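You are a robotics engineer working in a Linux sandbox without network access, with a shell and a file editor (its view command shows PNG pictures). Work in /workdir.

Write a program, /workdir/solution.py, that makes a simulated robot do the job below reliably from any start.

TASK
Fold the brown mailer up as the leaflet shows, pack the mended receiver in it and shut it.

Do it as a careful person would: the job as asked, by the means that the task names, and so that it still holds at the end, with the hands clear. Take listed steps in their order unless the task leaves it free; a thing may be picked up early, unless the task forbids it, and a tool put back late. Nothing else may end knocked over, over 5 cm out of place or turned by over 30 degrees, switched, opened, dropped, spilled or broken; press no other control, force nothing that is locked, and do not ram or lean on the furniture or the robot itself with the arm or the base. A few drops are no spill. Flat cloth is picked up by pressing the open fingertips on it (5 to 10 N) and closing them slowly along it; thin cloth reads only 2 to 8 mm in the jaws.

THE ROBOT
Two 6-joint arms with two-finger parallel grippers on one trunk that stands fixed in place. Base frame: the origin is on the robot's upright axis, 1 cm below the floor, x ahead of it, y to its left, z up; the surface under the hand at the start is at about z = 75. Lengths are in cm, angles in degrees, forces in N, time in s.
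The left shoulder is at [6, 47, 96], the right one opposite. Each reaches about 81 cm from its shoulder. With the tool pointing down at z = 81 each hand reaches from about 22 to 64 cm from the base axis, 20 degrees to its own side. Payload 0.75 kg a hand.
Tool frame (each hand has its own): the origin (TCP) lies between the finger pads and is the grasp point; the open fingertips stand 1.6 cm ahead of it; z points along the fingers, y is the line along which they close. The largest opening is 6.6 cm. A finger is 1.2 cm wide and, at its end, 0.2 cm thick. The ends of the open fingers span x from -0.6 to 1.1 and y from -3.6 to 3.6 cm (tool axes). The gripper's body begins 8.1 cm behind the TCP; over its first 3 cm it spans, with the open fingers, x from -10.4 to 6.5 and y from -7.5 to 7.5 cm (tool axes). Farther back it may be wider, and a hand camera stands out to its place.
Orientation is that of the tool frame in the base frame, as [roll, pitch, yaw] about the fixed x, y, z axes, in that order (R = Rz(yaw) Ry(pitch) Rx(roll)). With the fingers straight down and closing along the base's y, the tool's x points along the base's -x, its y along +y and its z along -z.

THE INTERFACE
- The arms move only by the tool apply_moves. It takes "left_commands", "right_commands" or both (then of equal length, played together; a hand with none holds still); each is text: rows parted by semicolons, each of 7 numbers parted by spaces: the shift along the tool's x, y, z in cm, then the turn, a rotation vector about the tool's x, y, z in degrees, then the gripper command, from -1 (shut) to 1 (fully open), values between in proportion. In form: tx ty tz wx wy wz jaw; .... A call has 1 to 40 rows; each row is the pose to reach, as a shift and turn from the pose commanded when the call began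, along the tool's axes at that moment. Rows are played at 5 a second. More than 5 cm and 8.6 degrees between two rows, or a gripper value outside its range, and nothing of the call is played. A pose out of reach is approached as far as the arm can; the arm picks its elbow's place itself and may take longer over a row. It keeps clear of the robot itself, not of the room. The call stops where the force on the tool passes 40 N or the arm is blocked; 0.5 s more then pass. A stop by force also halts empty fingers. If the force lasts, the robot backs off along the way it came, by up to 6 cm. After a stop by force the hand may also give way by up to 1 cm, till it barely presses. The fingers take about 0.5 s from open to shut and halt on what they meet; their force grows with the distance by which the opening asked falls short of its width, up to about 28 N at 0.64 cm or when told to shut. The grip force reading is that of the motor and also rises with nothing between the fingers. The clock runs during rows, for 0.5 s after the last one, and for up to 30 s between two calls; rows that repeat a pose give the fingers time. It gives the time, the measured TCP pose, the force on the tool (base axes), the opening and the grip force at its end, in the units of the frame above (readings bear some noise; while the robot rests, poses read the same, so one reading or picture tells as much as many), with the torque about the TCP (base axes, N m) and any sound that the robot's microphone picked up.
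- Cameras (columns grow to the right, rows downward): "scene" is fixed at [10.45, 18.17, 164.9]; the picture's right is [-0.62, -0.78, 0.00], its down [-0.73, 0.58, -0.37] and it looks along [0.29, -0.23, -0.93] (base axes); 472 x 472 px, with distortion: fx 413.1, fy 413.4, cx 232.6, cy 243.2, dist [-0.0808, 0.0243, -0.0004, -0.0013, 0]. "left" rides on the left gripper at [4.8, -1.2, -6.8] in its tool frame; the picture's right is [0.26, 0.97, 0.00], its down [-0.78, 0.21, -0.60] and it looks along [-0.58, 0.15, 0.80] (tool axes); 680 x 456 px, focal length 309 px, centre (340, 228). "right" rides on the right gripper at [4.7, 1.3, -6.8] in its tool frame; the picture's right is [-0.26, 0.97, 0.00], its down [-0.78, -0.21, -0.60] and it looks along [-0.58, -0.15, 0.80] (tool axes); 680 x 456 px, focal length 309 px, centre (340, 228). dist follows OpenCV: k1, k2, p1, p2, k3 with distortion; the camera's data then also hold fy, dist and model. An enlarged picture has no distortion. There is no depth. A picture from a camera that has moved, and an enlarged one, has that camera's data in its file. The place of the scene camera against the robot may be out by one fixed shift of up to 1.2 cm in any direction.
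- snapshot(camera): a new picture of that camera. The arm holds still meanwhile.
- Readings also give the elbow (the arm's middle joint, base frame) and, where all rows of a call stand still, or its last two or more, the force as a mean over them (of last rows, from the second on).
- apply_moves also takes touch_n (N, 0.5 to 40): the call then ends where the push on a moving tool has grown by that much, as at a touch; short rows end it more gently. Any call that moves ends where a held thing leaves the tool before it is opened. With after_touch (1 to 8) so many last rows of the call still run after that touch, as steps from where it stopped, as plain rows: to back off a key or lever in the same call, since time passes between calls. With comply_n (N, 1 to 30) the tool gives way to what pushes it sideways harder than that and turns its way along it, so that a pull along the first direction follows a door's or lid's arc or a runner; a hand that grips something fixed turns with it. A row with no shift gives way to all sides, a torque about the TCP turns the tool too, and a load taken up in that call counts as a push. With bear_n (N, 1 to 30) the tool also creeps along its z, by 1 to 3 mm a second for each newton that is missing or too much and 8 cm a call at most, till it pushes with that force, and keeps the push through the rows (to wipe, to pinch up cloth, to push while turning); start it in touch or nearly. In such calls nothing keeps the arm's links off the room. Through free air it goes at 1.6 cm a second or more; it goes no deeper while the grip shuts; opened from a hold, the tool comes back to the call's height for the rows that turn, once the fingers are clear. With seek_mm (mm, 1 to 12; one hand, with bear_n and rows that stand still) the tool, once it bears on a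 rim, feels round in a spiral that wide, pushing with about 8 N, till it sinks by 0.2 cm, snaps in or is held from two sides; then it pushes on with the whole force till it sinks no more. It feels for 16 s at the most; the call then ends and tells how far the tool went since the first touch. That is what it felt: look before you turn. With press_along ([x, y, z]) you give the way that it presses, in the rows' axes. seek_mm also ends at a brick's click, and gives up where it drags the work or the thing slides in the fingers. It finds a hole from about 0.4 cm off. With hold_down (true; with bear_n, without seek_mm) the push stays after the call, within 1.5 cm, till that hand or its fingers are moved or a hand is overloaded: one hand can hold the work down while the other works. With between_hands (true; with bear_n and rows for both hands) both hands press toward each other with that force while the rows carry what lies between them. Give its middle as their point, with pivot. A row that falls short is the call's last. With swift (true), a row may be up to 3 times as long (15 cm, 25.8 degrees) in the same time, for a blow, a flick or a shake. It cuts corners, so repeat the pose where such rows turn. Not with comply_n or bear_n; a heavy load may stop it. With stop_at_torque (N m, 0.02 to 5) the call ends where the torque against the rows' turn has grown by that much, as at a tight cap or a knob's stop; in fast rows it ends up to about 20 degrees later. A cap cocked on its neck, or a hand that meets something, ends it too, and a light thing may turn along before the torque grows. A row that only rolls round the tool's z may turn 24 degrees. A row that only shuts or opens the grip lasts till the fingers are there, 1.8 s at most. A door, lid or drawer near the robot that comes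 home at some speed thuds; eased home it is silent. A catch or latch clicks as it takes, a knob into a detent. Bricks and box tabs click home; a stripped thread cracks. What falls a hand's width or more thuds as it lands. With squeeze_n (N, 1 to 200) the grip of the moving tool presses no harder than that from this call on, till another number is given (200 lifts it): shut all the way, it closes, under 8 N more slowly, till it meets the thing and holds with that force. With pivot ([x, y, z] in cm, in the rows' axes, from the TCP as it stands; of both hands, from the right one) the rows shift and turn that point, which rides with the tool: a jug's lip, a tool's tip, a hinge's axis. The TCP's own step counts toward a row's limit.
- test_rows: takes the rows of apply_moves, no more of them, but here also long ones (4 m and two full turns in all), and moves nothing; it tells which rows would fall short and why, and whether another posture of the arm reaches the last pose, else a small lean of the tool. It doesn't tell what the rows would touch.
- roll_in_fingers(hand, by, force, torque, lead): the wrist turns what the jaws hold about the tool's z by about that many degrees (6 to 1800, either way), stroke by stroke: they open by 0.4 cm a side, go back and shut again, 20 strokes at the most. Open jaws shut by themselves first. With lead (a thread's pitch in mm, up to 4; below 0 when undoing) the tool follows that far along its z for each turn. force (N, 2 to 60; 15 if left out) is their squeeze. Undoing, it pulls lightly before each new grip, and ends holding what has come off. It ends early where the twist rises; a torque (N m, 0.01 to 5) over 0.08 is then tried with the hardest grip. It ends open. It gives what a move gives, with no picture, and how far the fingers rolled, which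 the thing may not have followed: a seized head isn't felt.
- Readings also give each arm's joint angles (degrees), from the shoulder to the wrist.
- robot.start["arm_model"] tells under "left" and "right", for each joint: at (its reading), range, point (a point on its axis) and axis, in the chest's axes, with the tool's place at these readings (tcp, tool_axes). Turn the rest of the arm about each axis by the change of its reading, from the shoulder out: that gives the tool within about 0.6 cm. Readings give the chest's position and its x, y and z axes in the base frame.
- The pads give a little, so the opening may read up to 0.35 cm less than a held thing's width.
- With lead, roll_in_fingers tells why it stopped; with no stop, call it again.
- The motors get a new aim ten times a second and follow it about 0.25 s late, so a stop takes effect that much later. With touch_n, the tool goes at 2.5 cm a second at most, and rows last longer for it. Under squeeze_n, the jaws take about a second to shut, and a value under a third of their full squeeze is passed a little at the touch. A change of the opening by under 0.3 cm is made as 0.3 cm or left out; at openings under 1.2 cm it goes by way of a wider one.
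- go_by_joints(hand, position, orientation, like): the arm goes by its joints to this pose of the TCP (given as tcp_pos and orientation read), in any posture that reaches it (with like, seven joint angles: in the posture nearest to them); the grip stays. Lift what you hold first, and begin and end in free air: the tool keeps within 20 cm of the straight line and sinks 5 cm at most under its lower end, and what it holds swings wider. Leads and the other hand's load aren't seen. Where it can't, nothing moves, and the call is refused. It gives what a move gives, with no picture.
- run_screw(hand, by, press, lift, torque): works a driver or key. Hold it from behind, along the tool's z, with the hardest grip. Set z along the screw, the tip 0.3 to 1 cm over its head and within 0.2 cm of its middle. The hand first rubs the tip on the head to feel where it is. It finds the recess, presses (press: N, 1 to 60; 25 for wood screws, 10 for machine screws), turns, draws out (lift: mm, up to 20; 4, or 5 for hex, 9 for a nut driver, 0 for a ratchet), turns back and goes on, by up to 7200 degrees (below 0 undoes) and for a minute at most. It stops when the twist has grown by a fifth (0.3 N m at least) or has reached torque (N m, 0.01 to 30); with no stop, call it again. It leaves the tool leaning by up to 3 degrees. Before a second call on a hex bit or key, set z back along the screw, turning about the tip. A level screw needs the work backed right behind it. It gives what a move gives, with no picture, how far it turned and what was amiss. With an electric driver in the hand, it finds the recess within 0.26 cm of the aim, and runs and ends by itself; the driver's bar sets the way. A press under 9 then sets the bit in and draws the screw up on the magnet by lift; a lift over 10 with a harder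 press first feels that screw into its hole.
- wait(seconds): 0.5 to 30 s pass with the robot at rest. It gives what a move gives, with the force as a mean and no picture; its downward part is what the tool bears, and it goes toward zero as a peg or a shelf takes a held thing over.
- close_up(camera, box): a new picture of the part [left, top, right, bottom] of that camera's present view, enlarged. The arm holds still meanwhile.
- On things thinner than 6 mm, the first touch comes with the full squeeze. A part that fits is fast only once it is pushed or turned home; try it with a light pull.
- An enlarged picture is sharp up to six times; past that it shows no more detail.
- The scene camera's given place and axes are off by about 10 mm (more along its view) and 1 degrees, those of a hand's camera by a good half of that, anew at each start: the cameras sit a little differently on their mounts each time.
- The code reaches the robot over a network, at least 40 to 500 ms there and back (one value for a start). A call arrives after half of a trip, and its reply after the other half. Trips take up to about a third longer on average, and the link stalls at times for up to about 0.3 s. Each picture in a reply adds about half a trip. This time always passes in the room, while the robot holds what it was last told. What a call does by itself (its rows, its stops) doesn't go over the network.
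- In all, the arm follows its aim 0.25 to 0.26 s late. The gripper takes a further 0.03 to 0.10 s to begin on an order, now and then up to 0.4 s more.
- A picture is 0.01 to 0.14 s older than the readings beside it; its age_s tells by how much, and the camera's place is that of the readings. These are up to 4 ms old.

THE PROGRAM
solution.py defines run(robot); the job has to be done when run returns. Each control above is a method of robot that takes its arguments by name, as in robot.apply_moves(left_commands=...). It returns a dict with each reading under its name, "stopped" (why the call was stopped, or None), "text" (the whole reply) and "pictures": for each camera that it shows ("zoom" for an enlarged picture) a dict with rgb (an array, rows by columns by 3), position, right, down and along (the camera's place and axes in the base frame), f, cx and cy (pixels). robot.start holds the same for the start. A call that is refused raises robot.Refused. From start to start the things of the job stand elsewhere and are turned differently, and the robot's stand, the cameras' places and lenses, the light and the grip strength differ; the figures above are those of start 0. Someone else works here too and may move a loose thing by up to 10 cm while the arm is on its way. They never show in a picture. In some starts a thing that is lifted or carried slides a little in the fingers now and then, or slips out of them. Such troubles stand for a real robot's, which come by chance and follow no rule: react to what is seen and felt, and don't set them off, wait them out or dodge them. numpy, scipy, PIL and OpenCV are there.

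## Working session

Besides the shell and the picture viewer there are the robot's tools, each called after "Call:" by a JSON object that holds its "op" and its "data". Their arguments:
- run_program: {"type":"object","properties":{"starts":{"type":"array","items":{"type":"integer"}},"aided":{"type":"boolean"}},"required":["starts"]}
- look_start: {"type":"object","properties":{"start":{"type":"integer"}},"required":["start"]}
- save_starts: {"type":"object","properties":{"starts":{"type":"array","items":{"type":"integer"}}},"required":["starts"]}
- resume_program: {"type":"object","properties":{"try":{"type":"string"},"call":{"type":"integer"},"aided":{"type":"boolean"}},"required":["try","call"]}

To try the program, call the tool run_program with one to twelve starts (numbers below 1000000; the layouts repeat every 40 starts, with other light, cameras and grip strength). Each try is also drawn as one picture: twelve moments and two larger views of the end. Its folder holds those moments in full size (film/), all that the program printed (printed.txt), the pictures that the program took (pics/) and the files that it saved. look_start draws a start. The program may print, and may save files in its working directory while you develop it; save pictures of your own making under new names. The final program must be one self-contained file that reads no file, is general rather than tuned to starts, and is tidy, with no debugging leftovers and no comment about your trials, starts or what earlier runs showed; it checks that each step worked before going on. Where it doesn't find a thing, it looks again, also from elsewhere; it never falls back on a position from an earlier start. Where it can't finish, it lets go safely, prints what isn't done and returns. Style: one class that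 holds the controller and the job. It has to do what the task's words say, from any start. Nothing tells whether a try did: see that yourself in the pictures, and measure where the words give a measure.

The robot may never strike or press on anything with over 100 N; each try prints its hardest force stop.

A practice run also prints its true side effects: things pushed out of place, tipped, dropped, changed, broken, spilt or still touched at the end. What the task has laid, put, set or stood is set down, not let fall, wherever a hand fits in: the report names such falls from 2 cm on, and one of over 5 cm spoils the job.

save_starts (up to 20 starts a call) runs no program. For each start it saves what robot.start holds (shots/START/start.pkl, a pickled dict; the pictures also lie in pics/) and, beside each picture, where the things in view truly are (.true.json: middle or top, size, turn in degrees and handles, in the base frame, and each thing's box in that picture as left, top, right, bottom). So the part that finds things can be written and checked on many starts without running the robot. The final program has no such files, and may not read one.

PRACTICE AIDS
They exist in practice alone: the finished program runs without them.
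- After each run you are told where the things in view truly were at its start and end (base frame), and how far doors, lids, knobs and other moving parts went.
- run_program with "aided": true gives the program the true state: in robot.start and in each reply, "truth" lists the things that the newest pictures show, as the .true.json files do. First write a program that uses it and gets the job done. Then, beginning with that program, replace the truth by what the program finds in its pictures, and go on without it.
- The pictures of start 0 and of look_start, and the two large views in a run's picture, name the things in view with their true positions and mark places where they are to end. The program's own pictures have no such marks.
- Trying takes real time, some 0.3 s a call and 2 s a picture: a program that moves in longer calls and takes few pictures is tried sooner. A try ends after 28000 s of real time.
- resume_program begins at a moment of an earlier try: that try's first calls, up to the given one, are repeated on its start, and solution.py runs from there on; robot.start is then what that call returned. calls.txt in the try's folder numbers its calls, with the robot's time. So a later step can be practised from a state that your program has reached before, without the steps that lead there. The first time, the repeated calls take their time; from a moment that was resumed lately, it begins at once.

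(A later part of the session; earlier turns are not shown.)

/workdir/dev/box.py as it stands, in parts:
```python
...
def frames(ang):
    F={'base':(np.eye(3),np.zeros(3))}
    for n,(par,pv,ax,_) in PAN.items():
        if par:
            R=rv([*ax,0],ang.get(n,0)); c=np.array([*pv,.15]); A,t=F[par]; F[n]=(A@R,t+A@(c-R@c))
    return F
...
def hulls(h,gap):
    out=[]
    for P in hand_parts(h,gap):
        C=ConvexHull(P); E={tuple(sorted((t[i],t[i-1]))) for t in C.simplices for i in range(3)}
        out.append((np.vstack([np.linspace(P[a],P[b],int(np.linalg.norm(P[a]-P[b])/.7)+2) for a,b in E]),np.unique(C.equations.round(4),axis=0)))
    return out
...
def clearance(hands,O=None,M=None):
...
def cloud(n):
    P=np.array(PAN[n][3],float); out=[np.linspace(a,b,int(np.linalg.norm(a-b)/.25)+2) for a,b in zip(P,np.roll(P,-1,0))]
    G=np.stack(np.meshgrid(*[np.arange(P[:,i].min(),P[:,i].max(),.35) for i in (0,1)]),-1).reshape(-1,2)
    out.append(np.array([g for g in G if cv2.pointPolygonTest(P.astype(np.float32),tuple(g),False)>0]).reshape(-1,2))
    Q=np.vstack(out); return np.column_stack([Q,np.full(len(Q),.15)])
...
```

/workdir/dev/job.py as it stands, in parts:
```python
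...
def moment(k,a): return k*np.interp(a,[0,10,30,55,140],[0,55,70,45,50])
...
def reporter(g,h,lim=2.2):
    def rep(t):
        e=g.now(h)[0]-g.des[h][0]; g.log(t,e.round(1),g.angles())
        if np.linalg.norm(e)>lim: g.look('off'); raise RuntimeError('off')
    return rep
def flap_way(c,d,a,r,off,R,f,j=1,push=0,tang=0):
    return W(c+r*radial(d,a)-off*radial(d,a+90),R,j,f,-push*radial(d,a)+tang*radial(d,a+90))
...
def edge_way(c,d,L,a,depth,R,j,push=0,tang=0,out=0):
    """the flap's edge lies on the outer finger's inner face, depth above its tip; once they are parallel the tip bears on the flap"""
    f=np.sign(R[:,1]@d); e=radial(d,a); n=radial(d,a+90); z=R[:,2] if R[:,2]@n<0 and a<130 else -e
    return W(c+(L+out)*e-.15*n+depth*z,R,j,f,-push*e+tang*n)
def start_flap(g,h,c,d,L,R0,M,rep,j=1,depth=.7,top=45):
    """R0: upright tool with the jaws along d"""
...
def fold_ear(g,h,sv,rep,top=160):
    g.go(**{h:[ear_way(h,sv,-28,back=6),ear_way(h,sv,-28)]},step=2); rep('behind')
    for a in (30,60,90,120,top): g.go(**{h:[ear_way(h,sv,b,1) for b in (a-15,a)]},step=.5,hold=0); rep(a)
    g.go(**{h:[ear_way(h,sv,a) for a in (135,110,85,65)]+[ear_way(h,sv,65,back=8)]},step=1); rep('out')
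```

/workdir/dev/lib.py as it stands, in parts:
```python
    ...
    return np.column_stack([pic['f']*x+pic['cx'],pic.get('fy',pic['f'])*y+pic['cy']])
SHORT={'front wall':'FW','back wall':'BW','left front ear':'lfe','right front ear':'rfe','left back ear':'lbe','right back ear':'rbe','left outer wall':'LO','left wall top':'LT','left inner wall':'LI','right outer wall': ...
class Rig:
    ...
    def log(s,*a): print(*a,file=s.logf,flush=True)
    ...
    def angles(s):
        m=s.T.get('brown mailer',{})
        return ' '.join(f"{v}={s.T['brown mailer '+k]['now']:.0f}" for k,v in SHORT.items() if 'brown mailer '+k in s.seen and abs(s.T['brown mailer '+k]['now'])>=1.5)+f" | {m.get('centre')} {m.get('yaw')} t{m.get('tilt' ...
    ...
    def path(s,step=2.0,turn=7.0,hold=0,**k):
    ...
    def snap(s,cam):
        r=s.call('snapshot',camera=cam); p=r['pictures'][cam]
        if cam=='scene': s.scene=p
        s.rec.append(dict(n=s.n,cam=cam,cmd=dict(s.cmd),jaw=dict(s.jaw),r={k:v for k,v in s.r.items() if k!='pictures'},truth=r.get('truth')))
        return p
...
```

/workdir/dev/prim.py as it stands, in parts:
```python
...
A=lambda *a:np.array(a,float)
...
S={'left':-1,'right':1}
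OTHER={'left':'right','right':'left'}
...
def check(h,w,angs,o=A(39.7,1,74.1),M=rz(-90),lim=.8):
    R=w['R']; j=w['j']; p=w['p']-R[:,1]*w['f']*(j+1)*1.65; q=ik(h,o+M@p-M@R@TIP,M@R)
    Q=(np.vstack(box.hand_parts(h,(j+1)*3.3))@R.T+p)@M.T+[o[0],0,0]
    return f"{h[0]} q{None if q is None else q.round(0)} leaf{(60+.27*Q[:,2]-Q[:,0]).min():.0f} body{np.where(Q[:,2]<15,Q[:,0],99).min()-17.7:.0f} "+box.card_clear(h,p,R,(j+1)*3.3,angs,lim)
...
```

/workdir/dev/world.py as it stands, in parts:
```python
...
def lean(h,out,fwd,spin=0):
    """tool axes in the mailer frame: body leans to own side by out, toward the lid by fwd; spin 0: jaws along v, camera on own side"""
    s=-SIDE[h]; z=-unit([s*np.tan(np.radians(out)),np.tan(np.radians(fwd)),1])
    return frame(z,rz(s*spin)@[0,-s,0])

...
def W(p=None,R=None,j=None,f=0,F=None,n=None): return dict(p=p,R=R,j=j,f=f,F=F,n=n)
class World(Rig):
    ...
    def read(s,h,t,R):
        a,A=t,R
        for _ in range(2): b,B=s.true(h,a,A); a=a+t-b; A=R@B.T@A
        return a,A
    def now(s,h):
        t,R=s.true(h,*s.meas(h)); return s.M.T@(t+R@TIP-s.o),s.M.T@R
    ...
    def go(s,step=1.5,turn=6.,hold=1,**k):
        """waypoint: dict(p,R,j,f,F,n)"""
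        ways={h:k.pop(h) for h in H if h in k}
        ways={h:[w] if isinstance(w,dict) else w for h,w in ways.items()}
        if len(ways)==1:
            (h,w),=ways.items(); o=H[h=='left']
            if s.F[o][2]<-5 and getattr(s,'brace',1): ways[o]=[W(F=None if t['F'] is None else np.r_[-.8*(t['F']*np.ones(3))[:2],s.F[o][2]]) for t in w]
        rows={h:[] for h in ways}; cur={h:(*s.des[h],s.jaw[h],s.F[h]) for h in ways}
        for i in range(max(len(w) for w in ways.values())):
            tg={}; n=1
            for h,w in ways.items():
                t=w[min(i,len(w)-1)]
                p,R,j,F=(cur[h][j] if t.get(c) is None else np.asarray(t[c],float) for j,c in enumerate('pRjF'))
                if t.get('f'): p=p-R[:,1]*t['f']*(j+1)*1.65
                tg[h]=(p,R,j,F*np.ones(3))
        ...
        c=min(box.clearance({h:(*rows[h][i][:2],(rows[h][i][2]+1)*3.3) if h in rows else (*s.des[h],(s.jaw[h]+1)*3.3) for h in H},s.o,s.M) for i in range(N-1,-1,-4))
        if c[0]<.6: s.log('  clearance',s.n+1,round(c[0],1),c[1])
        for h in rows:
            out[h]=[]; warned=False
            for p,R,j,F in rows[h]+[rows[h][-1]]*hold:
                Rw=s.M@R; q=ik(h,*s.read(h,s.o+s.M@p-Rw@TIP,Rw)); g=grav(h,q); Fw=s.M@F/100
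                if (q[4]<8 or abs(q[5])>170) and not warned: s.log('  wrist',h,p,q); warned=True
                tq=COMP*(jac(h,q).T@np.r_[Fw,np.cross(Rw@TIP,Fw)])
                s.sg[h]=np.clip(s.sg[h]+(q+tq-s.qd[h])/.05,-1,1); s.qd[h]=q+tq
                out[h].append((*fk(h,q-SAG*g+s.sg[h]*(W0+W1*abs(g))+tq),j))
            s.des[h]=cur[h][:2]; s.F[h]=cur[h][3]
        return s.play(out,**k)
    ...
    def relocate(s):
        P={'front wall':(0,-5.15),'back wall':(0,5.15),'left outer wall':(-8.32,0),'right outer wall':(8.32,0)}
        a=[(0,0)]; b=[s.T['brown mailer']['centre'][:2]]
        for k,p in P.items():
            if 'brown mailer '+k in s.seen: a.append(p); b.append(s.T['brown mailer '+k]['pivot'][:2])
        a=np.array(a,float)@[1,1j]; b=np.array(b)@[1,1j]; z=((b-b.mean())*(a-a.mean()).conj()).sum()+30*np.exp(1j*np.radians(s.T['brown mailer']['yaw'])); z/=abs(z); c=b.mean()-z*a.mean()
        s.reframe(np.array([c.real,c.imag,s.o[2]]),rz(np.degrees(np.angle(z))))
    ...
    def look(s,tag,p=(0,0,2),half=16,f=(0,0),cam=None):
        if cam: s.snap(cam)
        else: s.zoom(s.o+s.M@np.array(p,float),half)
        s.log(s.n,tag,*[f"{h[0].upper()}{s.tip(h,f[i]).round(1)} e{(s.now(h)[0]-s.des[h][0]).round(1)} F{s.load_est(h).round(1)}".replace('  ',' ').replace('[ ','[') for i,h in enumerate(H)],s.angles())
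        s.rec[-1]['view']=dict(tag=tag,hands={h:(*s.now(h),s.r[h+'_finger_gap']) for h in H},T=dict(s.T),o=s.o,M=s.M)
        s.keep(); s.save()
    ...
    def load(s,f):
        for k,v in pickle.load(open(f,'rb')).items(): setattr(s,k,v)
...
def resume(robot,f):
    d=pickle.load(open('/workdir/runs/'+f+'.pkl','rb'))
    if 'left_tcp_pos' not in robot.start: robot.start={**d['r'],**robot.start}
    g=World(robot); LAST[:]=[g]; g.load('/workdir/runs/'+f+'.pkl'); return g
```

```bash
cd /workdir && cat >> dev/job.py <<'EOF'
def ear_way(h,sv,a,k=0,back=0,z=2.0):
    s=S[h]; e=lambda a:np.cos(np.radians(a))*s*U-np.sin(np.radians(a))*sv*V; r=np.interp(a,[0,60,120],[3.3,3.3,3.7])
    R=rz(-s*(np.interp(a,[0,60,110],[-10,0,18]) if sv>0 else np.interp(a,[0,160],[10,-6])))@lean(h,52,0,-90); off=np.interp(a,[0,50,90,160],[.9,.5,.3,.6])
    return W(A(7.99*s,np.interp(a,[0,40,100,160],[5.3,4.9,5.2,5.6])*sv,z)+r*e(a)-off*e(a+90)-back*R[:,2],R,-1,0,k*moment(.085,a)/r*e(a+90))
def hold_in(g,h,u,v,R,F=15,j=1):
    p=A(u,v,1); up=p-8*R[:,2]
    g.go(**{h:[W(A(*g.des[h][0][:2],max(8.5,g.des[h][0][2])),F=0),W(up+A(9*S[h],-3,0),R,j),W(up),W(p)]},step=3); g.go(**{h:[W(A(u,v,.4)),W(F=-F*Z)]},step=.3)
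def free_in(g,h):
    p,R=g.des[h]; g.go(**{h:[W(F=0),W(p-9*R[:,2])]},step=2)
EOF
cat > tmp/c1.py <<'EOF'
import sys; sys.path.insert(0,'/workdir/dev')
from job import *
an=dict(BW=90,FW=86,lw=25,rfe=80,rbe=80)
for f in (-10,-18,-25): print(f,check('right',W(A(2,.5,.4),lean('right',0,f,90),1),an,lim=1.5))
for f in (-30,): print(f,check('right',W(A(2,.8,.4),lean('right',0,f,-90),1),an,lim=1.5))
for o in (0,25): print(o,check('right',W(A(4,-5.15,3),lean('right',o,0,0),0),an,lim=1.5))
for a in (90,130,160): print(a,check('left',ear_way('left',1,a),dict(BW=86,FW=86,lw=25,lbe=a)))
EOF
python3 tmp/c1.py
```

```text
-10 r q[  57.   55.   61.  -10.   60. -119.] leaf18 body9 LID/cam@8.7:-0.12 base/f+@-0.2:0.03 base/f-@-0.2:0.03 table/f+@0:0.32 table/f-@0:0.32 rfe/f+@5.4:0.6 rbe/f+@3.6:1.4
-18 r q[  59.   52.   67.  -20.   53. -110.] leaf19 body7 base/f+@-0.1:-0.04 base/f-@-0.1:-0.04 table/f+@0:0.25 table/f-@0:0.25 rfe/f+@6.0:0.31 LID/cam@7.7:1.02 FW/f+@6.7:1.06 FW/f-@6.7:1.06
-25 r q[  62.   51.   72.  -30.   49. -100.] leaf20 body5 base/f+@-0.1:-0.09 base/f-@-0.1:-0.09 rfe/f+@6.7:0.03 table/f+@0:0.2 table/f-@0:0.2 FW/f+@7.1:0.36 FW/f-@7.1:0.36
-30 r q[ 62.  51.  73. -37.  47.  86.] leaf19 body12 base/f+@-0.0:-0.11 base/f-@-0.0:-0.11 rfe/f-@6.7:0.06 table/f+@0:0.15 table/f-@0:0.15 tk/dummy@11.7:0.36 FW/f+@7.5:0.61 FW/f-@7.5:0.61 FW/cam@7.5:0.93 LID/dummy@10.8:1.13
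0 r q[ 57.  47.  70.   0.  63. -33.] leaf21 body9 FW/f+@-1.4:1.3 FW/f-@-1.4:1.5
25 r q[ 51.  37.  95.  30.  32. -62.] leaf21 body9 rfe/f-@3.8:1.09 FW/f+@-1.3:1.28 FW/f-@-1.6:1.48
90 l q[ 33.  39. 111. 106.  36. -53.] leaf12 body16 lbe/f-@-0.1:-0.05 lbe/f+@-0.1:0.08 lw/rail@8.8:0.72
130 l q[ 38.  40. 110. 119.  31. -56.] leaf13 body15 lw/rail@9.8:-0.22 lbe/f+@-0.2:0.03 lbe/f-@-0.2:0.03 lw/f-@6.7:0.21
160 l q[ 38.  42. 105. 114.  29. -50.] leaf11 body17 lw/rail@10.9:-1.3 lw/f-@6.6:-0.78 lbe/f-@0.2:-0.25 lbe/f+@-0.0:-0.15 LID/f-@3.7:0.41 BW/f-@3.6:0.44 BW/f+@3.6:0.62
```

```bash
cd /workdir && cat > dev/search.py <<'EOF'
from job import *
import itertools
def cloud_all(an,skip=()):
    Q=[];N=[]
    for n,(R,t) in box.frames(an).items():
        if n in skip: continue
        c=box.cloud(n)[::2]; Q.append(c@R.T+t); N+=[n]*len(c)
    return np.vstack(Q),np.array(N)
def margin(h,p,R,j,f,C,near=2.5,x0=40,other=None):
    gap=round((j+1)*3.3,1); c=p-R[:,1]*f*gap/2; M=rz(-90); o=A(x0,1,74.1); q=ik(h,o+M@c-M@R@TIP,M@R)
    if q is None or q[4]<14 or q[4]>120 or abs(q[5])>165 or abs(q[3])>165 or q[0]>67: return -9,'joint',q
    Q,N=C; k=np.linalg.norm(Q-p,axis=1)>near; Q=Q[k]; N=N[k]; x=(Q-c)@R; out=[]
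    for i,(P,e) in enumerate(box.hulls(h,gap)):
        D=(x@e[:,:3].T+e[:,3]).max(1)-.15; out.append((D.min(),N[D.argmin()]+'/'+box.NAMES[i])); P=P@R.T+c
        if i>1: out+=[(P[:,2].min()-.3,'table'),((60+.27*P[:,2]-x0-P[:,1]).min(),'leaf'),(np.where(P[:,2]<15,x0+P[:,1],99).min()-17.2,'body')]
    if other is not None: out.append(box.clearance({h:(c,R,gap),OTHER[h]:other}))
    return (*min(out),q)
def search(h,cases,outs,fwds,spins,n=6,**k):
    cs=[(p,j,f,cloud_all(an)) for p,j,f,an in cases]; res=[]
    for o,f_,s in itertools.product(outs,fwds,spins):
        m=min((margin(h,p,lean(h,o,f_,s),j,f,C,**k) for p,j,f,C in cs),key=lambda m:m[0]); res.append((round(m[0],1),(o,f_,s),m[1],None if m[2] is None else m[2].round(0)))
    for r in sorted(res,key=lambda r:-r[0])[:n]: print(*r)
EOF
cat > tmp/c1.py <<'EOF'
import sys; sys.path.insert(0,'/workdir/dev')
from search import *
search('left',[(ear_way('left',1,a)['p'],-1,0,dict(BW=86,FW=86,lw=25,lbe=a-8)) for a in (160,)],range(0,61,10),range(-50,-9,10),range(-90,91,30),12)
EOF
time python3 tmp/c1.py
```

```text
0.8 (0, -40, 0) lbe/f+ [ 60.  46.  86. -57.  41.  13.]
0.8 (0, -40, 60) lbe/f+ [ 60.  46.  87. -58.  41. -53.]
0.7 (0, -40, 90) lbe/f- [ 60.  45.  87. -58.  41. -76.]
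0.7 (10, -40, 90) lbe/f+ [ 58.  42.  94. -68.  31. -68.]
0.6 (10, -40, 0) FW/rail [ 58.  43.  93. -66.  31.  27.]
0.6 (10, -40, 60) lfe/rail [ 58.  42.  94. -67.  31. -43.]
0.6 (20, -40, 90) lw/cam [ 56.  40. 100. -86.  21. -52.]
0.4 (0, -40, 30) lbe/f+ [ 60.  46.  87. -58.  41. -24.]
0.4 (0, -30, 60) lbe/f+ [ 57.  45.  82. -39.  42. -69.]
0.4 (10, -40, 30) lbe/f+ [ 58.  43.  94. -67.  31. -11.]
0.4 (20, -40, 0) FW/rail [ 56.  40. 100. -84.  21.  49.]
0.3 (0, -30, 0) lbe/f+ [ 57.  45.  81. -38.  42.  -7.]
real	0m0.715s
user	0m0.840s
sys	0m0.076s
```

```bash
cd /workdir && sed -i 's/def search(h,cases,outs,fwds,spins,n=6,\*\*k):/def search(h,cases,outs,fwds,spins,n=6,skip=(),**k):/; s/cloud_all(an)) for/cloud_all(an,skip)) for/' dev/search.py && cat > tmp/c1.py <<'EOF'
import sys; sys.path.insert(0,'/workdir/dev')
from search import *
for lw in (25,0):
  search('left',[(ear_way('left',1,a)['p']+[0,0,.3],-1,0,dict(BW=86,FW=86,lw=lw,lbe=a-8)) for a in (130,160,)],range(40,66,4),range(-45,1,5),range(-150,91,15),8,skip=['lbe']); print()
EOF
time python3 tmp/c1.py
```

```text
0.7 (44, -35, -120) lw/rail [ 44.  39. 108. 156.  19. -83.]
0.7 (48, -35, 75) lw/cam [ 43.  40. 110. 151.  24.  81.]
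0.7 (48, -30, 75) lw/f+ [ 42.  40. 108. 136.  24.  99.]
0.6 (52, -40, -120) lw/f- [ 43.  41. 111. 156.  30. -83.]
0.5 (44, -30, 75) lw/cam [ 43.  39. 107. 138.  18.  96.]
0.5 (52, -30, 75) lw/f+ [ 40.  41. 108. 133.  29. 101.]
0.4 (44, -30, -105) lw/f+ [ 43.  39. 107. 136.  18. -81.]
0.4 (44, -25, 75) lw/f+ [ 42.  39. 105. 119.  19. 118.]

1.1 (44, -35, -120) BW/f- [ 44.  39. 108. 156.  19. -83.]
1.0 (48, -25, 75) lw/cam [ 40.  40. 106. 121.  24. 116.]
0.9 (48, -35, -120) lw/rail [ 43.  40. 109. 149.  24. -74.]
0.9 (48, -25, -105) lw/f- [ 39.  40. 105. 119.  24. -62.]
0.9 (52, -25, 75) LI/rail [ 38.  41. 106. 122.  30. 115.]
0.7 (40, -45, 75) lfe/rail [  52.   38.  114. -158.   26.   29.]
0.7 (44, -30, -105) lfe/cam [ 43.  39. 107. 136.  18. -81.]
0.7 (44, -25, -105) lw/dummy [ 41.  39. 105. 116.  19. -59.]

real	0m7.446s
user	0m6.782s
sys	0m0.864s
```

```bash
cd /workdir && cat >> dev/job.py <<'EOF'
def ear_way(h,sv,a,k=0,back=0,z=2.2):
    s=S[h]; e=lambda a:np.cos(np.radians(a))*s*U-np.sin(np.radians(a))*sv*V; r=np.interp(a,[0,60,120],[3.3,3.3,3.6])
    R=lean(h,52,np.interp(a,[0,60,110],[12,0,-25]) if sv>0 else np.interp(a,[0,160],[-12,6]),-100 if sv>0 else -90); off=np.interp(a,[0,50,90,160],[.9,.5,.3,.6])
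    return W(A(7.99*s,np.interp(a,[0,40,100,160],[5.3,4.9,5.2,5.6])*sv,z)+r*e(a)-off*e(a+90)-back*R[:,2],R,-1,0,k*moment(.085,a)/r*e(a+90))
EOF
cat > solution.py <<'EOF'
import sys; sys.path.insert(0,'/workdir/dev')
from job import *
@guarded
def run(robot):
    g=resume(robot,'063_start21/state82'); h='left'; o='right'; rep=reporter(g,h); g.snap('left'); g.relocate()
    hold_in(g,o,2,.3,lean(o,0,-20,90)); g.look('held'); g.relocate()
    fold_ear(g,h,1,rep,152); g.look('back ear'); g.relocate()
    fold_ear(g,h,-1,rep,155); g.look('front ear'); g.relocate()
    g.go(left=W(A(-20,0,9),lean(h,20,0,-90)))
    c=A(-8.32,-2.5,.15); R=start_flap(g,h,c,-U,11.0,lean(h,0,0,-90),15,rep,j=0,top=40); g.look('LO')
EOF
```

```text
(no output)
```

Call:
{"op": "resume_program", "data": {"try": "063_start21", "call": 82, "aided": true}}

```text
start 21: the program ran to its end; ended at 221 s after 10 calls; force stops 0; side effects: post box is still touched; post box left back ear is still touched; picture: runs/065_start21/film.png
truly, at the start (base frame, cm): brown mailer middle [37.2, 6.4, 74.3], turned -95.0 degrees; mended receiver middle [53.9, -18.9, 75.3], turned -1.0 degrees; brown mailer inside top [37.6, 6.4, 74.4], turned -95.0 degrees; brown mailer left front ear middle [30.4, 17.2, 74.3], turned to -0.0 degrees (shut 90.0, open 0.0); brown mailer left outer wall middle [38.1, 17.4, 74.3], turned to -0.0 degrees (shut 90.0, open 0.0); brown mailer front wall middle [29.4, 7.1, 74.3], turned to 0.0 degrees (shut 90.0, open 0.0); brown mailer left wall top middle [38.4, 20.3, 74.3], turned to -0.0 degrees (shut 90.0, open 0.0); brown mailer left inner wall middle [38.6, 23.2, 74.3], turned to -0.0 degrees (shut 90.0, open 0.0); brown mailer left back ear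 middle [45.7, 15.9, 74.3], turned to 0.0 degrees (shut 90.0, open 0.0); brown mailer back wall middle [45.0, 5.7, 74.3], turned to -0.0 degrees (shut 90.0, open 0.0); brown mailer right front ear middle [28.7, -3.1, 74.3], turned to -0.0 degrees (shut 90.0, open 0.0); brown mailer right outer wall middle [36.3, -4.6, 74.3], turned to -0.0 degrees (shut 90.0, open 0.0); brown mailer right inner wall middle [35.8, -10.4, 74.3], turned to -0.0 degrees (shut 90.0, open 0.0); brown mailer right wall top middle [36.0, -7.5, 74.3], turned to -0.0 degrees (shut 90.0, open 0.0); brown mailer left lid wing middle [53.4, 14.2, 74.3], turned to 0.0 degrees (shut 90.0, open 0.0); brown mailer right back ear middle [44.0, -4.4, 74.3], turned to 0.0 degrees (shut 90.0, open 0.0)
truly, at the end (base frame, cm): brown mailer middle [38.6, 1.6, 74.3], turned -89.0 degrees; mended receiver middle [53.9, -18.9, 75.3], turned -1.0 degrees; brown mailer inside top [39.0, 1.6, 74.4], turned -89.0 degrees; brown mailer left back ear middle [42.3, 11.7, 76.7], turned to 22.3 degrees (shut 90.0, open 0.0); brown mailer back wall middle [43.4, 1.7, 76.9], turned to 97.5 degrees (shut 90.0, open 0.0); brown mailer front wall middle [32.8, 1.4, 76.8], turned to 76.4 degrees (shut 90.0, open 0.0); brown mailer left outer wall middle [38.3, 12.6, 74.3], turned to -0.4 degrees (shut 90.0, open 0.0); brown mailer left lid wing middle [41.4, 10.6, 84.4], turned to 19.0 degrees (shut 90.0, open 0.0); brown mailer left wall top middle [38.3, 15.6, 74.3], turned to 0.5 degrees (shut 90.0, open 0.0); brown mailer left inner wall middle [38.2, 18.5, 74.3], turned to -0.0 degrees (shut 90.0, open 0.0); brown mailer right outer wall middle [38.8, -9.4, 74.3], turned to 0.1 degrees (shut 90.0, open 0.0); brown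 mailer lid middle [42.2, 1.6, 84.5], turned to 2.2 degrees (shut 90.0, open 0.0); brown mailer right back ear middle [44.1, -8.5, 76.8], turned to -11.4 degrees (shut 90.0, open 0.0); brown mailer right front ear middle [33.0, -8.8, 76.7], turned to -1.1 degrees (shut 90.0, open 0.0); brown mailer left front ear middle [32.6, 11.7, 76.7], turned to -1.1 degrees (shut 90.0, open 0.0); brown mailer right lid wing middle [42.4, -7.5, 84.5], turned to 0.1 degrees (shut 90.0, open 0.0)
truly, parts that move: brown mailer left front ear turns from 90 (shut) to 0 (open) degrees: -0 at the start, -1.1 to -0 on the way, -1.1 at the end; brown mailer left outer wall turns from 90 (shut) to 0 (open) degrees: -0 at the start, -0.4 to -0 on the way, -0.4 at the end; brown mailer front wall turns from 90 (shut) to 0 (open) degrees: 0 at the start, 0 to 76.4 on the way, 76.4 at the end; brown mailer left wall top turns from 90 (shut) to 0 (open) degrees: -0 at the start, -0 to 0.5 on the way, 0.5 at the end; brown mailer left inner wall turns from 90 (shut) to 0 (open) degrees: -0 at the start, -0 to -0 on the way, -0 at the end; brown mailer left back ear turns from 90 (shut) to 0 (open) degrees: 0 at the start, -11.4 to 22.3 on the way, 22.3 at the end; brown mailer back wall turns from 90 (shut) to 0 (open) degrees: -0 at the start, -0 to 97.5 on the way, 97.5 at the end; brown mailer right front ear turns from 90 (shut) to 0 (open) degrees: -0 at the start, -1.1 to -0 on the way, -1.1 at the end
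ABORT RuntimeError('off') ['run:110', 'run:7', 'fold_ear:126', 'rep:34']
```

```bash
cd /workdir && ./show 3 500
```

```text
runs/065_start21
87 held L[-16.5 10. 8.8] e[0. 0. 0.1] F[0.1 0.2 -0.5] R[2.2 0.3 0.4] e[0.2 0. -0. ] F[-0.1 -0.1 -14.7] FW=76 BW=87 lbe=-11 rbe=-11 LID=2 lw=19 | [39.0, 1.4, 74.3] -92.0 t0
behind [-0. 0. -0.] FW=76 BW=87 lbe=-11 rbe=-11 LID=2 lw=19 | [39.0, 1.4, 74.3] -92.0 t0
30 [-0.1 0.2 0.3] FW=76 BW=97 lbe=21 rbe=-11 LID=2 lw=19 | [39.0, 1.4, 74.3] -92.0 t0
60 [-0.7 1.3 0.5] FW=76 BW=97 lbe=22 rbe=-11 LID=2 lw=19 | [38.6, 1.6, 74.3] -89.0 t0
90 [-1.5 2.3 0.7] FW=76 BW=98 lbe=22 rbe=-11 LID=2 lw=19 | [38.6, 1.6, 74.3] -89.0 t0
92 off L[-9.8 4. 2.9] e[-1.5 2.3 0.7] F[-0.6 -7.7 -3.2] R[1.6 0.2 0.4] e[-0.1 -0.3 0. ] F[-0.4 0.2 -14.3] FW=76 BW=98 lbe=22 rbe=-11 LID=2 lw=19 | [38.6, 1.6, 74.3] -89.0 t0
ABORT RuntimeError('off') ['run:110', 'run:7', 'fold_ear:126', 'rep:34']
```

```bash
cd /workdir && cat >> dev/job.py <<'EOF'
def ear_way(h,sv,a,k=0,back=0):
    s=S[h]; e=lambda a:np.cos(np.radians(a))*s*U-np.sin(np.radians(a))*sv*V; r=np.interp(a,[0,60,120],[3.5,3.4,3.6]); z=np.interp(a,[0,35,90,150],[1.0,1.25,2.0,1.6])
    R=lean(h,50,np.interp(a,[0,45,110],[32,12,-25]) if sv>0 else np.interp(a,[0,60,160],[-25,-8,6]),-100 if sv>0 else -90); off=np.interp(a,[0,50,90,160],[.6,.45,.3,.6])
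    return W(A(7.99*s,np.interp(a,[0,40,100,160],[5.2,5.1,5.3,5.4])*sv,z)+r*e(a)-off*e(a+90)-back*R[:,2],R,-1,0,k*moment(.085,a)/r*e(a+90))
EOF
sed -i "s#063_start21/state82#065_start21/state87#; /hold_in/d" solution.py
```

```text
(no output)
```

Call:
{"op": "resume_program", "data": {"try": "065_start21", "call": 87, "aided": true}}

```text
start 21: the program ran to its end; ended at 270 s after 25 calls; force stops 0; side effects: post box is still touched; picture: runs/066_start21/film.png
truly, at the start (base frame, cm): brown mailer middle [37.2, 6.4, 74.3], turned -95.0 degrees; mended receiver middle [53.9, -18.9, 75.3], turned -1.0 degrees; brown mailer inside top [37.6, 6.4, 74.4], turned -95.0 degrees; brown mailer left front ear middle [30.4, 17.2, 74.3], turned to -0.0 degrees (shut 90.0, open 0.0); brown mailer left outer wall middle [38.1, 17.4, 74.3], turned to -0.0 degrees (shut 90.0, open 0.0); brown mailer front wall middle [29.4, 7.1, 74.3], turned to 0.0 degrees (shut 90.0, open 0.0); brown mailer left wall top middle [38.4, 20.3, 74.3], turned to -0.0 degrees (shut 90.0, open 0.0); brown mailer left inner wall middle [38.6, 23.2, 74.3], turned to -0.0 degrees (shut 90.0, open 0.0); brown mailer left back ear middle [45.7, 15.9, 74.3], turned to 0.0 degrees (shut 90.0, open 0.0); brown mailer back wall middle [45.0, 5.7, 74.3], turned to -0.0 degrees (shut 90.0, open 0.0); brown mailer right front ear middle [28.7, -3.1, 74.3], turned to -0.0 degrees (shut 90.0, open 0.0); brown mailer right outer wall middle [36.3, -4.6, 74.3], turned to -0.0 degrees (shut 90.0, open 0.0); brown mailer right inner wall middle [35.8, -10.4, 74.3], turned to -0.0 degrees (shut 90.0, open 0.0); brown mailer right wall top middle [36.0, -7.5, 74.3], turned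 to -0.0 degrees (shut 90.0, open 0.0); brown mailer left lid wing middle [53.4, 14.2, 74.3], turned to 0.0 degrees (shut 90.0, open 0.0); brown mailer right back ear middle [44.0, -4.4, 74.3], turned to 0.0 degrees (shut 90.0, open 0.0)
truly, at the end (base frame, cm): brown mailer middle [38.6, 0.0, 74.3], turned -92.0 degrees; mended receiver middle [53.9, -18.9, 75.3], turned -1.0 degrees; brown mailer inside top [39.0, 0.0, 74.4], turned -92.0 degrees; brown mailer front wall middle [32.8, 0.3, 76.8], turned to 75.4 degrees (shut 90.0, open 0.0); brown mailer back wall middle [44.5, -0.2, 76.9], turned to 75.6 degrees (shut 90.0, open 0.0); brown mailer left front ear middle [35.3, 8.5, 77.3], turned to 80.4 degrees (shut 90.0, open 0.0); brown mailer left inner wall middle [39.3, 16.9, 74.3], turned to 0.7 degrees (shut 90.0, open 0.0); brown mailer left wall top middle [39.1, 14.0, 74.3], turned to 0.6 degrees (shut 90.0, open 0.0); brown mailer left back ear middle [42.6, 8.3, 77.2], turned to 79.3 degrees (shut 90.0, open 0.0); brown mailer left outer wall middle [39.0, 11.0, 74.3], turned to 0.1 degrees (shut 90.0, open 0.0); brown mailer right front ear middle [32.5, -10.0, 76.7], turned to -1.1 degrees (shut 90.0, open 0.0); brown mailer right outer wall middle [38.3, -10.9, 74.3], turned to 0.1 degrees (shut 90.0, open 0.0); brown mailer left lid wing middle [45.9, 8.8, 84.5], turned to 19.0 degrees (shut 90.0, open 0.0); brown mailer lid middle [46.2, -0.2, 84.3], turned to 1.9 degrees (shut 90.0, open 0.0); brown mailer right back ear middle [44.5, -10.3, 76.6], turned to -11.4 degrees (shut 90.0, open 0.0); brown mailer right wall top middle [38.1, -13.9, 74.3], turned to -0.2 degrees (shut 90.0, open 0.0)
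truly, parts that move: brown mailer left front ear turns from 90 (shut) to 0 (open) degrees: -0 at the start, -1.1 to 158.3 on the way, 80.4 at the end; brown mailer left outer wall turns from 90 (shut) to 0 (open) degrees: -0 at the start, -0 to 0.1 on the way, 0.1 at the end; brown mailer front wall turns from 90 (shut) to 0 (open) degrees: 0 at the start, 0 to 81.1 on the way, 75.4 at the end; brown mailer left wall top turns from 90 (shut) to 0 (open) degrees: -0 at the start, -0 to 0.6 on the way, 0.6 at the end; brown mailer left inner wall turns from 90 (shut) to 0 (open) degrees: -0 at the start, -0 to 0.7 on the way, 0.7 at the end; brown mailer left back ear turns from 90 (shut) to 0 (open) degrees: 0 at the start, -11.4 to 155.8 on the way, 79.3 at the end; brown mailer back wall turns from 90 (shut) to 0 (open) degrees: -0 at the start, -0 to 87.3 on the way, 75.6 at the end; brown mailer right front ear turns from 90 (shut) to 0 (open) degrees: -0 at the start, -1.1 to -0 on the way, -1.1 at the end
```

```bash
cd /workdir && ./show 3 500
```

```text
runs/066_start21
 clearance 89 -2.8 left dummy/leaflet
behind [-0.1 -0.1 -0.1] FW=76 BW=87 lbe=-11 rbe=-11 LID=2 lw=19 | [39.0, 1.4, 74.3] -92.0 t0
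 clearance 90 0.6 left dummy/table
30 [0.3 -0.5 0. ] FW=76 BW=87 lbe=42 rbe=-11 LID=2 lw=19 | [39.0, 1.4, 74.3] -92.0 t0
60 [0.3 -0.3 0.1] FW=76 BW=87 lbe=69 rbe=-11 LID=2 lw=19 | [39.0, 1.4, 74.3] -92.0 t0
90 [0.4 -0.3 0. ] FW=76 BW=87 lbe=95 rbe=-11 LID=2 lw=19 | [39.0, 1.4, 74.3] -92.0 t0
120 [0.2 -0.1 0.1] FW=76 BW=80 lbe=120 rbe=-11 LID=2 lw=19 | [39.0, 1.4, 74.3] -92.0 t0
152 [-0.1 0.3 0.1] FW=76 BW=76 lbe=156 rbe=-11 LID=2 lw=19 | [39.0, 1.4, 74.3] -92.0 t0
out [0. -0.2 0. ] FW=76 BW=76 lbe=79 rbe=-11 LID=2 lw=19 | [39.0, 1.4, 74.3] -92.0 t0
97 back ear L[-15.9 2.1 6.8] e[0. -0.2 0. ] F[1.3 1.9 0.5] R[1.9 0.6 0.4] e[0.2 -0. -0. ] F[0.4 -0.3 -19.6] FW=76 BW=76 lbe=79 rbe=-11 LID=2 lw=19 | [39.0, 1.4, 74.3] -92.0 t0
behind [-0. -0.1 -0.1] FW=76 BW=76 lbe=79 rbe=-11 LID=2 | [39.0, 1.4, 74.3] -92.0 t0
30 [-0.1 0.2 -0. ] FW=81 BW=76 lfe=37 lbe=79 rbe=-11 LID=2 | [39.0, 1.3, 74.3] -92.0 t0
60 [0.1 -0.1 0.1] FW=81 BW=76 lfe=63 lbe=79 rbe=-11 LID=2 lw=19 | [39.0, 1.3, 74.3] -92.0 t0
90 [0.2 -0.2 0.1] FW=81 BW=76 lfe=91 lbe=79 rbe=-11 LID=2 lw=19 | [39.0, 1.3, 74.3] -92.0 t0
120 [0.2 -0.3 -0. ] FW=78 BW=76 lfe=124 lbe=79 rbe=-11 LID=2 lw=19 | [39.0, 1.3, 74.3] -92.0 t0
155 [0.2 -0.4 0.1] FW=75 BW=76 lfe=158 lbe=79 rbe=-11 LID=2 lw=19 | [39.0, 1.3, 74.3] -92.0 t0
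out [-0. -0.2 0. ] FW=75 BW=76 lfe=80 lbe=79 rbe=-11 LID=2 lw=19 | [39.0, 1.3, 74.3] -92.0 t0
105 front ear L[-15.9 -3.1 6.8] e[-0. -0.2 0. ] F[-2.2 -2.6 -1.4] R[1.9 0.5 0.4] e[0.2 -0. -0. ] F[0. -0.2 -14.8] FW=75 BW=76 lfe=80 lbe=79 rbe=-11 LID=2 lw=19 | [39.0, 1.3, 74.3] -92.0 t0
planted [0.1 -0.1 -0.1] FW=75 BW=76 lfe=80 lbe=79 rbe=-11 LID=2 | [38.9, 1.3, 74.3] -92.0 t0
first [1.6 -0.6 0. ] FW=75 BW=76 lfe=80 lbe=79 rbe=-11 LID=2 lw=19 | [38.7, 0.2, 74.3] -92.0 t0
under [0.8 -0.4 0. ] FW=75 BW=76 lfe=80 lbe=79 rbe=-11 LID=2 lw=19 | [38.6, 0.0, 74.3] -92.0 t0
second [0.8 -0.4 0. ] FW=75 BW=76 lfe=80 lbe=79 rbe=-11 LID=2 lw=19 | [38.6, 0.0, 74.3] -92.0 t0
112 LO L[-14.3 -2.9 7. ] e[0.8 -0.4 0. ] F[-1.4 -1.4 8. ] R[0.7 -0.9 0.4] e[-0.9 -1.5 0. ] F[0.3 0.7 -7. ] FW=75 BW=76 lfe=80 lbe=79 rbe=-11 LID=2 lw=19 | [38.6, 0.0, 74.3] -92.0 t0
```

```bash
cd /workdir && python3 - <<'EOF'
import pickle,numpy as np
np.set_printoptions(precision=2,suppress=True,linewidth=200)
for r in pickle.load(open('runs/066_start21/rec.pkl','rb'))[-9:]:
    print(r['n'],*[(np.array(r['r'][h+'_tcp_pos']),r['cmd'][h][0]-r['r'][h+'_tcp_pos'],r['r'][h+'_contact_force']) for h in('left','right')])
EOF
```

```text
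104 (array([36.53, 18.9 , 82.01]), array([ 0.38, -0.15,  1.12]), [4.9, -3.8, -5.8]) (array([38.91, -1.1 , 75.74]), array([-0.86, -0.79, -1.76]), [0.6, 1.4, 16.5])
105 (array([36.53, 18.9 , 82.01]), array([ 0.38, -0.15,  1.12]), [4.9, -3.8, -5.8]) (array([38.91, -1.1 , 75.74]), array([-0.86, -0.79, -1.76]), [0.6, 1.4, 16.5])
106 (array([40.08, 21.8 , 84.85]), array([ 0.39, -0.4 ,  0.58]), [-5.9, 3.2, -1.2]) (array([38.91, -1.1 , 75.74]), array([-0.86, -0.79, -1.76]), [2.1, -0.1, 16.9])
107 (array([37.12, 19.86, 77.11]), array([ 0.34, -0.45,  0.42]), [-3.1, 3.0, 3.2]) (array([38.91, -1.1 , 75.74]), array([-0.86, -0.79, -1.76]), [1.3, 0.6, 17.1])
108 (array([37.3 , 19.08, 76.17]), array([-0.14, -1.88,  0.71]), [-4.7, 10.9, 3.9]) (array([38.85, -0.77, 75.81]), array([-1.4 ,  1.64,  0.64]), [3.7, 0.3, 6.3])
109 (array([36.62, 15.96, 81.4 ]), array([ 0.24, -0.45,  0.65]), [-4.2, 5.7, 1.1]) (array([37.53,  0.33, 75.84]), array([-0.03,  0.36,  0.48]), [-2.3, -4.5, 4.6])
110 (array([37.09, 18.51, 76.62]), array([ 0.42, -0.48,  0.52]), [-4.8, 3.8, 3.1]) (array([37.45,  0.1 , 75.79]), array([0.5 , 0.12, 0.5 ]), [-2.3, -3.8, 4.3])
111 (array([36.92, 16.03, 82.93]), array([ 0.54, -0.65,  1.74]), [-0.3, 0.3, -5.3]) (array([37.48,  0.09, 75.77]), array([ 0.59, -0.39,  0.16]), [-2.2, -0.4, 7.5])
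112 (array([36.92, 16.03, 82.93]), array([ 0.54, -0.65,  1.74]), [-0.3, 0.3, -5.3]) (array([37.48,  0.09, 75.77]), array([ 0.59, -0.39,  0.16]), [-2.2, -0.4, 7.5])
```

View /workdir/tmp/a.png

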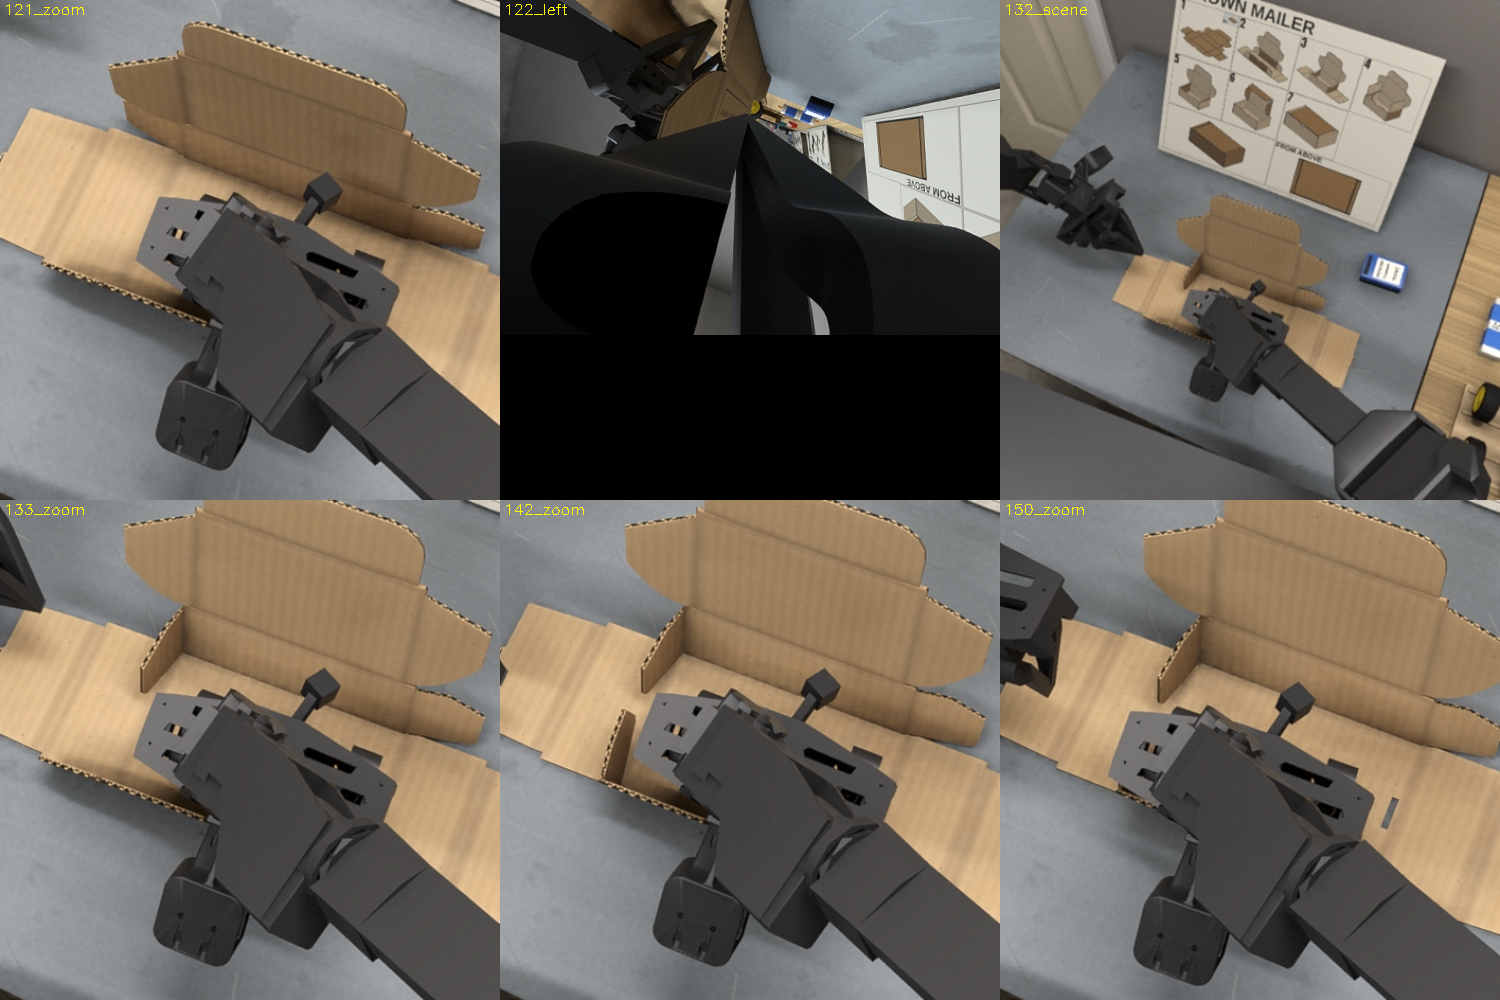

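```bash
cd /workdir && python3 - <<'EOF'
s=open('dev/world.py').read()
s=s.replace("        if len(ways)==1:\n","        still=None\n        if len(ways)==1:\n").replace("getattr(s,'brace',1): ways[o]=","getattr(s,'brace',1): still=o; ways[o]=")
s=s.replace("s.sg[h]=np.clip(s.sg[h]+(q+tq-s.qd[h])/.05,-1,1)","s.sg[h]=np.clip(s.sg[h]+(h!=still)*(q+tq-s.qd[h])/.05,-1,1)")
open('dev/world.py','w').write(s)
s=open('dev/job.py').read()
s+='''
def reporter(g,h,lim=2.2,only=None):
    def rep(t):
        e=g.now(h)[0]-g.des[h][0]; a=g.angles()
        if only: a=' '.join(w for w in a.split() if '=' not in w or w.split('=')[0] in only.split())
        g.log(t,e.round(1),a)
        if np.linalg.norm(e)>lim: g.look('off'); raise RuntimeError('off')
    return rep
'''
open('dev/job.py','w').write(s)
EOF
cat > solution.py <<'EOF'
import sys; sys.path.insert(0,'/workdir/dev')
from job import *
@guarded
def run(robot):
    g=resume(robot,'066_start21/state105'); h='left'; o='right'; rep=reporter(g,h,only='FW BW lfe lbe LO LT LI'); g.snap('left'); g.relocate()
    g.go(right=[W(F=0),W(g.des[o][0]+Z),W(A(4,.3,1.4)),W(A(4,.3,.4),n=3),W(F=-15*Z)])
    R0=lean(h,0,0,90); g.go(left=[W(A(-22,-3,10),lean(h,10,0,-90)),W(R=lean(h,0,0,0)),W(R=R0)],turn=8)
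    c=A(-8.32,-2.3,.15); R=start_flap(g,h,c,-U,11.0,R0,15,rep,j=0,top=40); g.look('LO')
    for a in (55,70,82,92,100): g.go(left=edge_way(c,-U,11,a,np.interp(a,[40,80],[.7,1.2]),R,0,1,1.2),step=.6); rep(a)
    g.look('up')
    for b in (125,145,165,180): g.go(left=flap_way(A(-8.1,-2.3,5.6),-U,b,4.3,.2,R,np.sign(R[:,1]@-U),0,0,2),step=.5); rep(b)
    g.look('over')
EOF
```

```text
(no output)
```

Call:
{"op": "resume_program", "data": {"try": "066_start21", "call": 105, "aided": true}}

```text
start 21: the program ran to its end; ended at 290 s after 19 calls; force stops 1, the hardest at 40 N; side effects: post box is still touched; post box left inner is still touched; picture: runs/067_start21/film.png
truly, at the start (base frame, cm): brown mailer middle [37.2, 6.4, 74.3], turned -95.0 degrees; mended receiver middle [53.9, -18.9, 75.3], turned -1.0 degrees; brown mailer inside top [37.6, 6.4, 74.4], turned -95.0 degrees; brown mailer left front ear middle [30.4, 17.2, 74.3], turned to -0.0 degrees (shut 90.0, open 0.0); brown mailer left outer wall middle [38.1, 17.4, 74.3], turned to -0.0 degrees (shut 90.0, open 0.0); brown mailer front wall middle [29.4, 7.1, 74.3], turned to 0.0 degrees (shut 90.0, open 0.0); brown mailer left wall top middle [38.4, 20.3, 74.3], turned to -0.0 degrees (shut 90.0, open 0.0); brown mailer left inner wall middle [38.6, 23.2, 74.3], turned to -0.0 degrees (shut 90.0, open 0.0); brown mailer left back ear middle [45.7, 15.9, 74.3], turned to 0.0 degrees (shut 90.0, open 0.0); brown mailer back wall middle [45.0, 5.7, 74.3], turned to -0.0 degrees (shut 90.0, open 0.0); brown mailer right front ear middle [28.7, -3.1, 74.3], turned to -0.0 degrees (shut 90.0, open 0.0); brown mailer right outer wall middle [36.3, -4.6, 74.3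], turned to -0.0 degrees (shut 90.0, open 0.0); brown mailer right inner wall middle [35.8, -10.4, 74.3], turned to -0.0 degrees (shut 90.0, open 0.0); brown mailer right wall top middle [36.0, -7.5, 74.3], turned to -0.0 degrees (shut 90.0, open 0.0); brown mailer left lid wing middle [53.4, 14.2, 74.3], turned to 0.0 degrees (shut 90.0, open 0.0); brown mailer right back ear middle [44.0, -4.4, 74.3], turned to 0.0 degrees (shut 90.0, open 0.0)
truly, at the end (base frame, cm): brown mailer middle [39.3, 0.9, 74.3], turned -93.0 degrees; mended receiver middle [53.9, -18.9, 75.3], turned -1.0 degrees; brown mailer inside top [39.7, 0.9, 74.4], turned -93.0 degrees; brown mailer left inner wall middle [39.6, 7.5, 82.4], turned to 8.3 degrees (shut 90.0, open 0.0); brown mailer left wall top middle [39.6, 8.9, 79.9], turned to 21.4 degrees (shut 90.0, open 0.0); brown mailer front wall middle [33.5, 1.2, 76.8], turned to 75.4 degrees (shut 90.0, open 0.0); brown mailer right outer wall middle [38.8, -10.1, 74.3], turned to 0.1 degrees (shut 90.0, open 0.0); brown mailer back wall middle [45.1, 0.6, 76.9], turned to 75.6 degrees (shut 90.0, open 0.0); brown mailer right front ear middle [33.0, -9.1, 76.7], turned to -1.1 degrees (shut 90.0, open 0.0); brown mailer left front ear middle [36.0, 8.9, 77.3], turned to 94.6 degrees (shut 90.0, open 0.0); brown mailer left outer wall middle [39.7, 9.1, 76.9], turned to 91.5 degrees (shut 90.0, open 0.0); brown mailer left lid wing middle [46.6, 9.6, 84.5], turned to 19.0 degrees (shut 90.0, open 0.0); brown mailer left back ear middle [43.2, 8.5, 77.3], turned to 94.7 degrees (shut 90.0, open 0.0); brown mailer right back ear middle [45.0, -9.6, 76.6], turned to -11.4 degrees (shut 90.0, open 0.0); brown mailer right wall top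 middle [38.7, -13.1, 74.3], turned to -0.2 degrees (shut 90.0, open 0.0); brown mailer lid middle [46.8, 0.6, 84.3], turned to 2.0 degrees (shut 90.0, open 0.0)
truly, parts that move: brown mailer left front ear turns from 90 (shut) to 0 (open) degrees: -0 at the start, -1.1 to 158.3 on the way, 94.6 at the end; brown mailer left outer wall turns from 90 (shut) to 0 (open) degrees: -0 at the start, -0 to 91.5 on the way, 91.5 at the end; brown mailer front wall turns from 90 (shut) to 0 (open) degrees: 0 at the start, 0 to 81.1 on the way, 75.4 at the end; brown mailer left wall top turns from 90 (shut) to 0 (open) degrees: -0 at the start, -0 to 24.2 on the way, 21.4 at the end; brown mailer left inner wall turns from 90 (shut) to 0 (open) degrees: -0 at the start, -1.6 to 11.2 on the way, 8.3 at the end; brown mailer left back ear turns from 90 (shut) to 0 (open) degrees: 0 at the start, -11.4 to 155.8 on the way, 94.7 at the end; brown mailer back wall turns from 90 (shut) to 0 (open) degrees: -0 at the start, -0 to 86.8 on the way, 75.6 at the end; brown mailer right front ear turns from 90 (shut) to 0 (open) degrees: -0 at the start, -1.1 to -0 on the way, -1.1 at the end
ABORT RuntimeError('stopped') ['run:110', 'run:11', 'go:90', 'play:51']
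```

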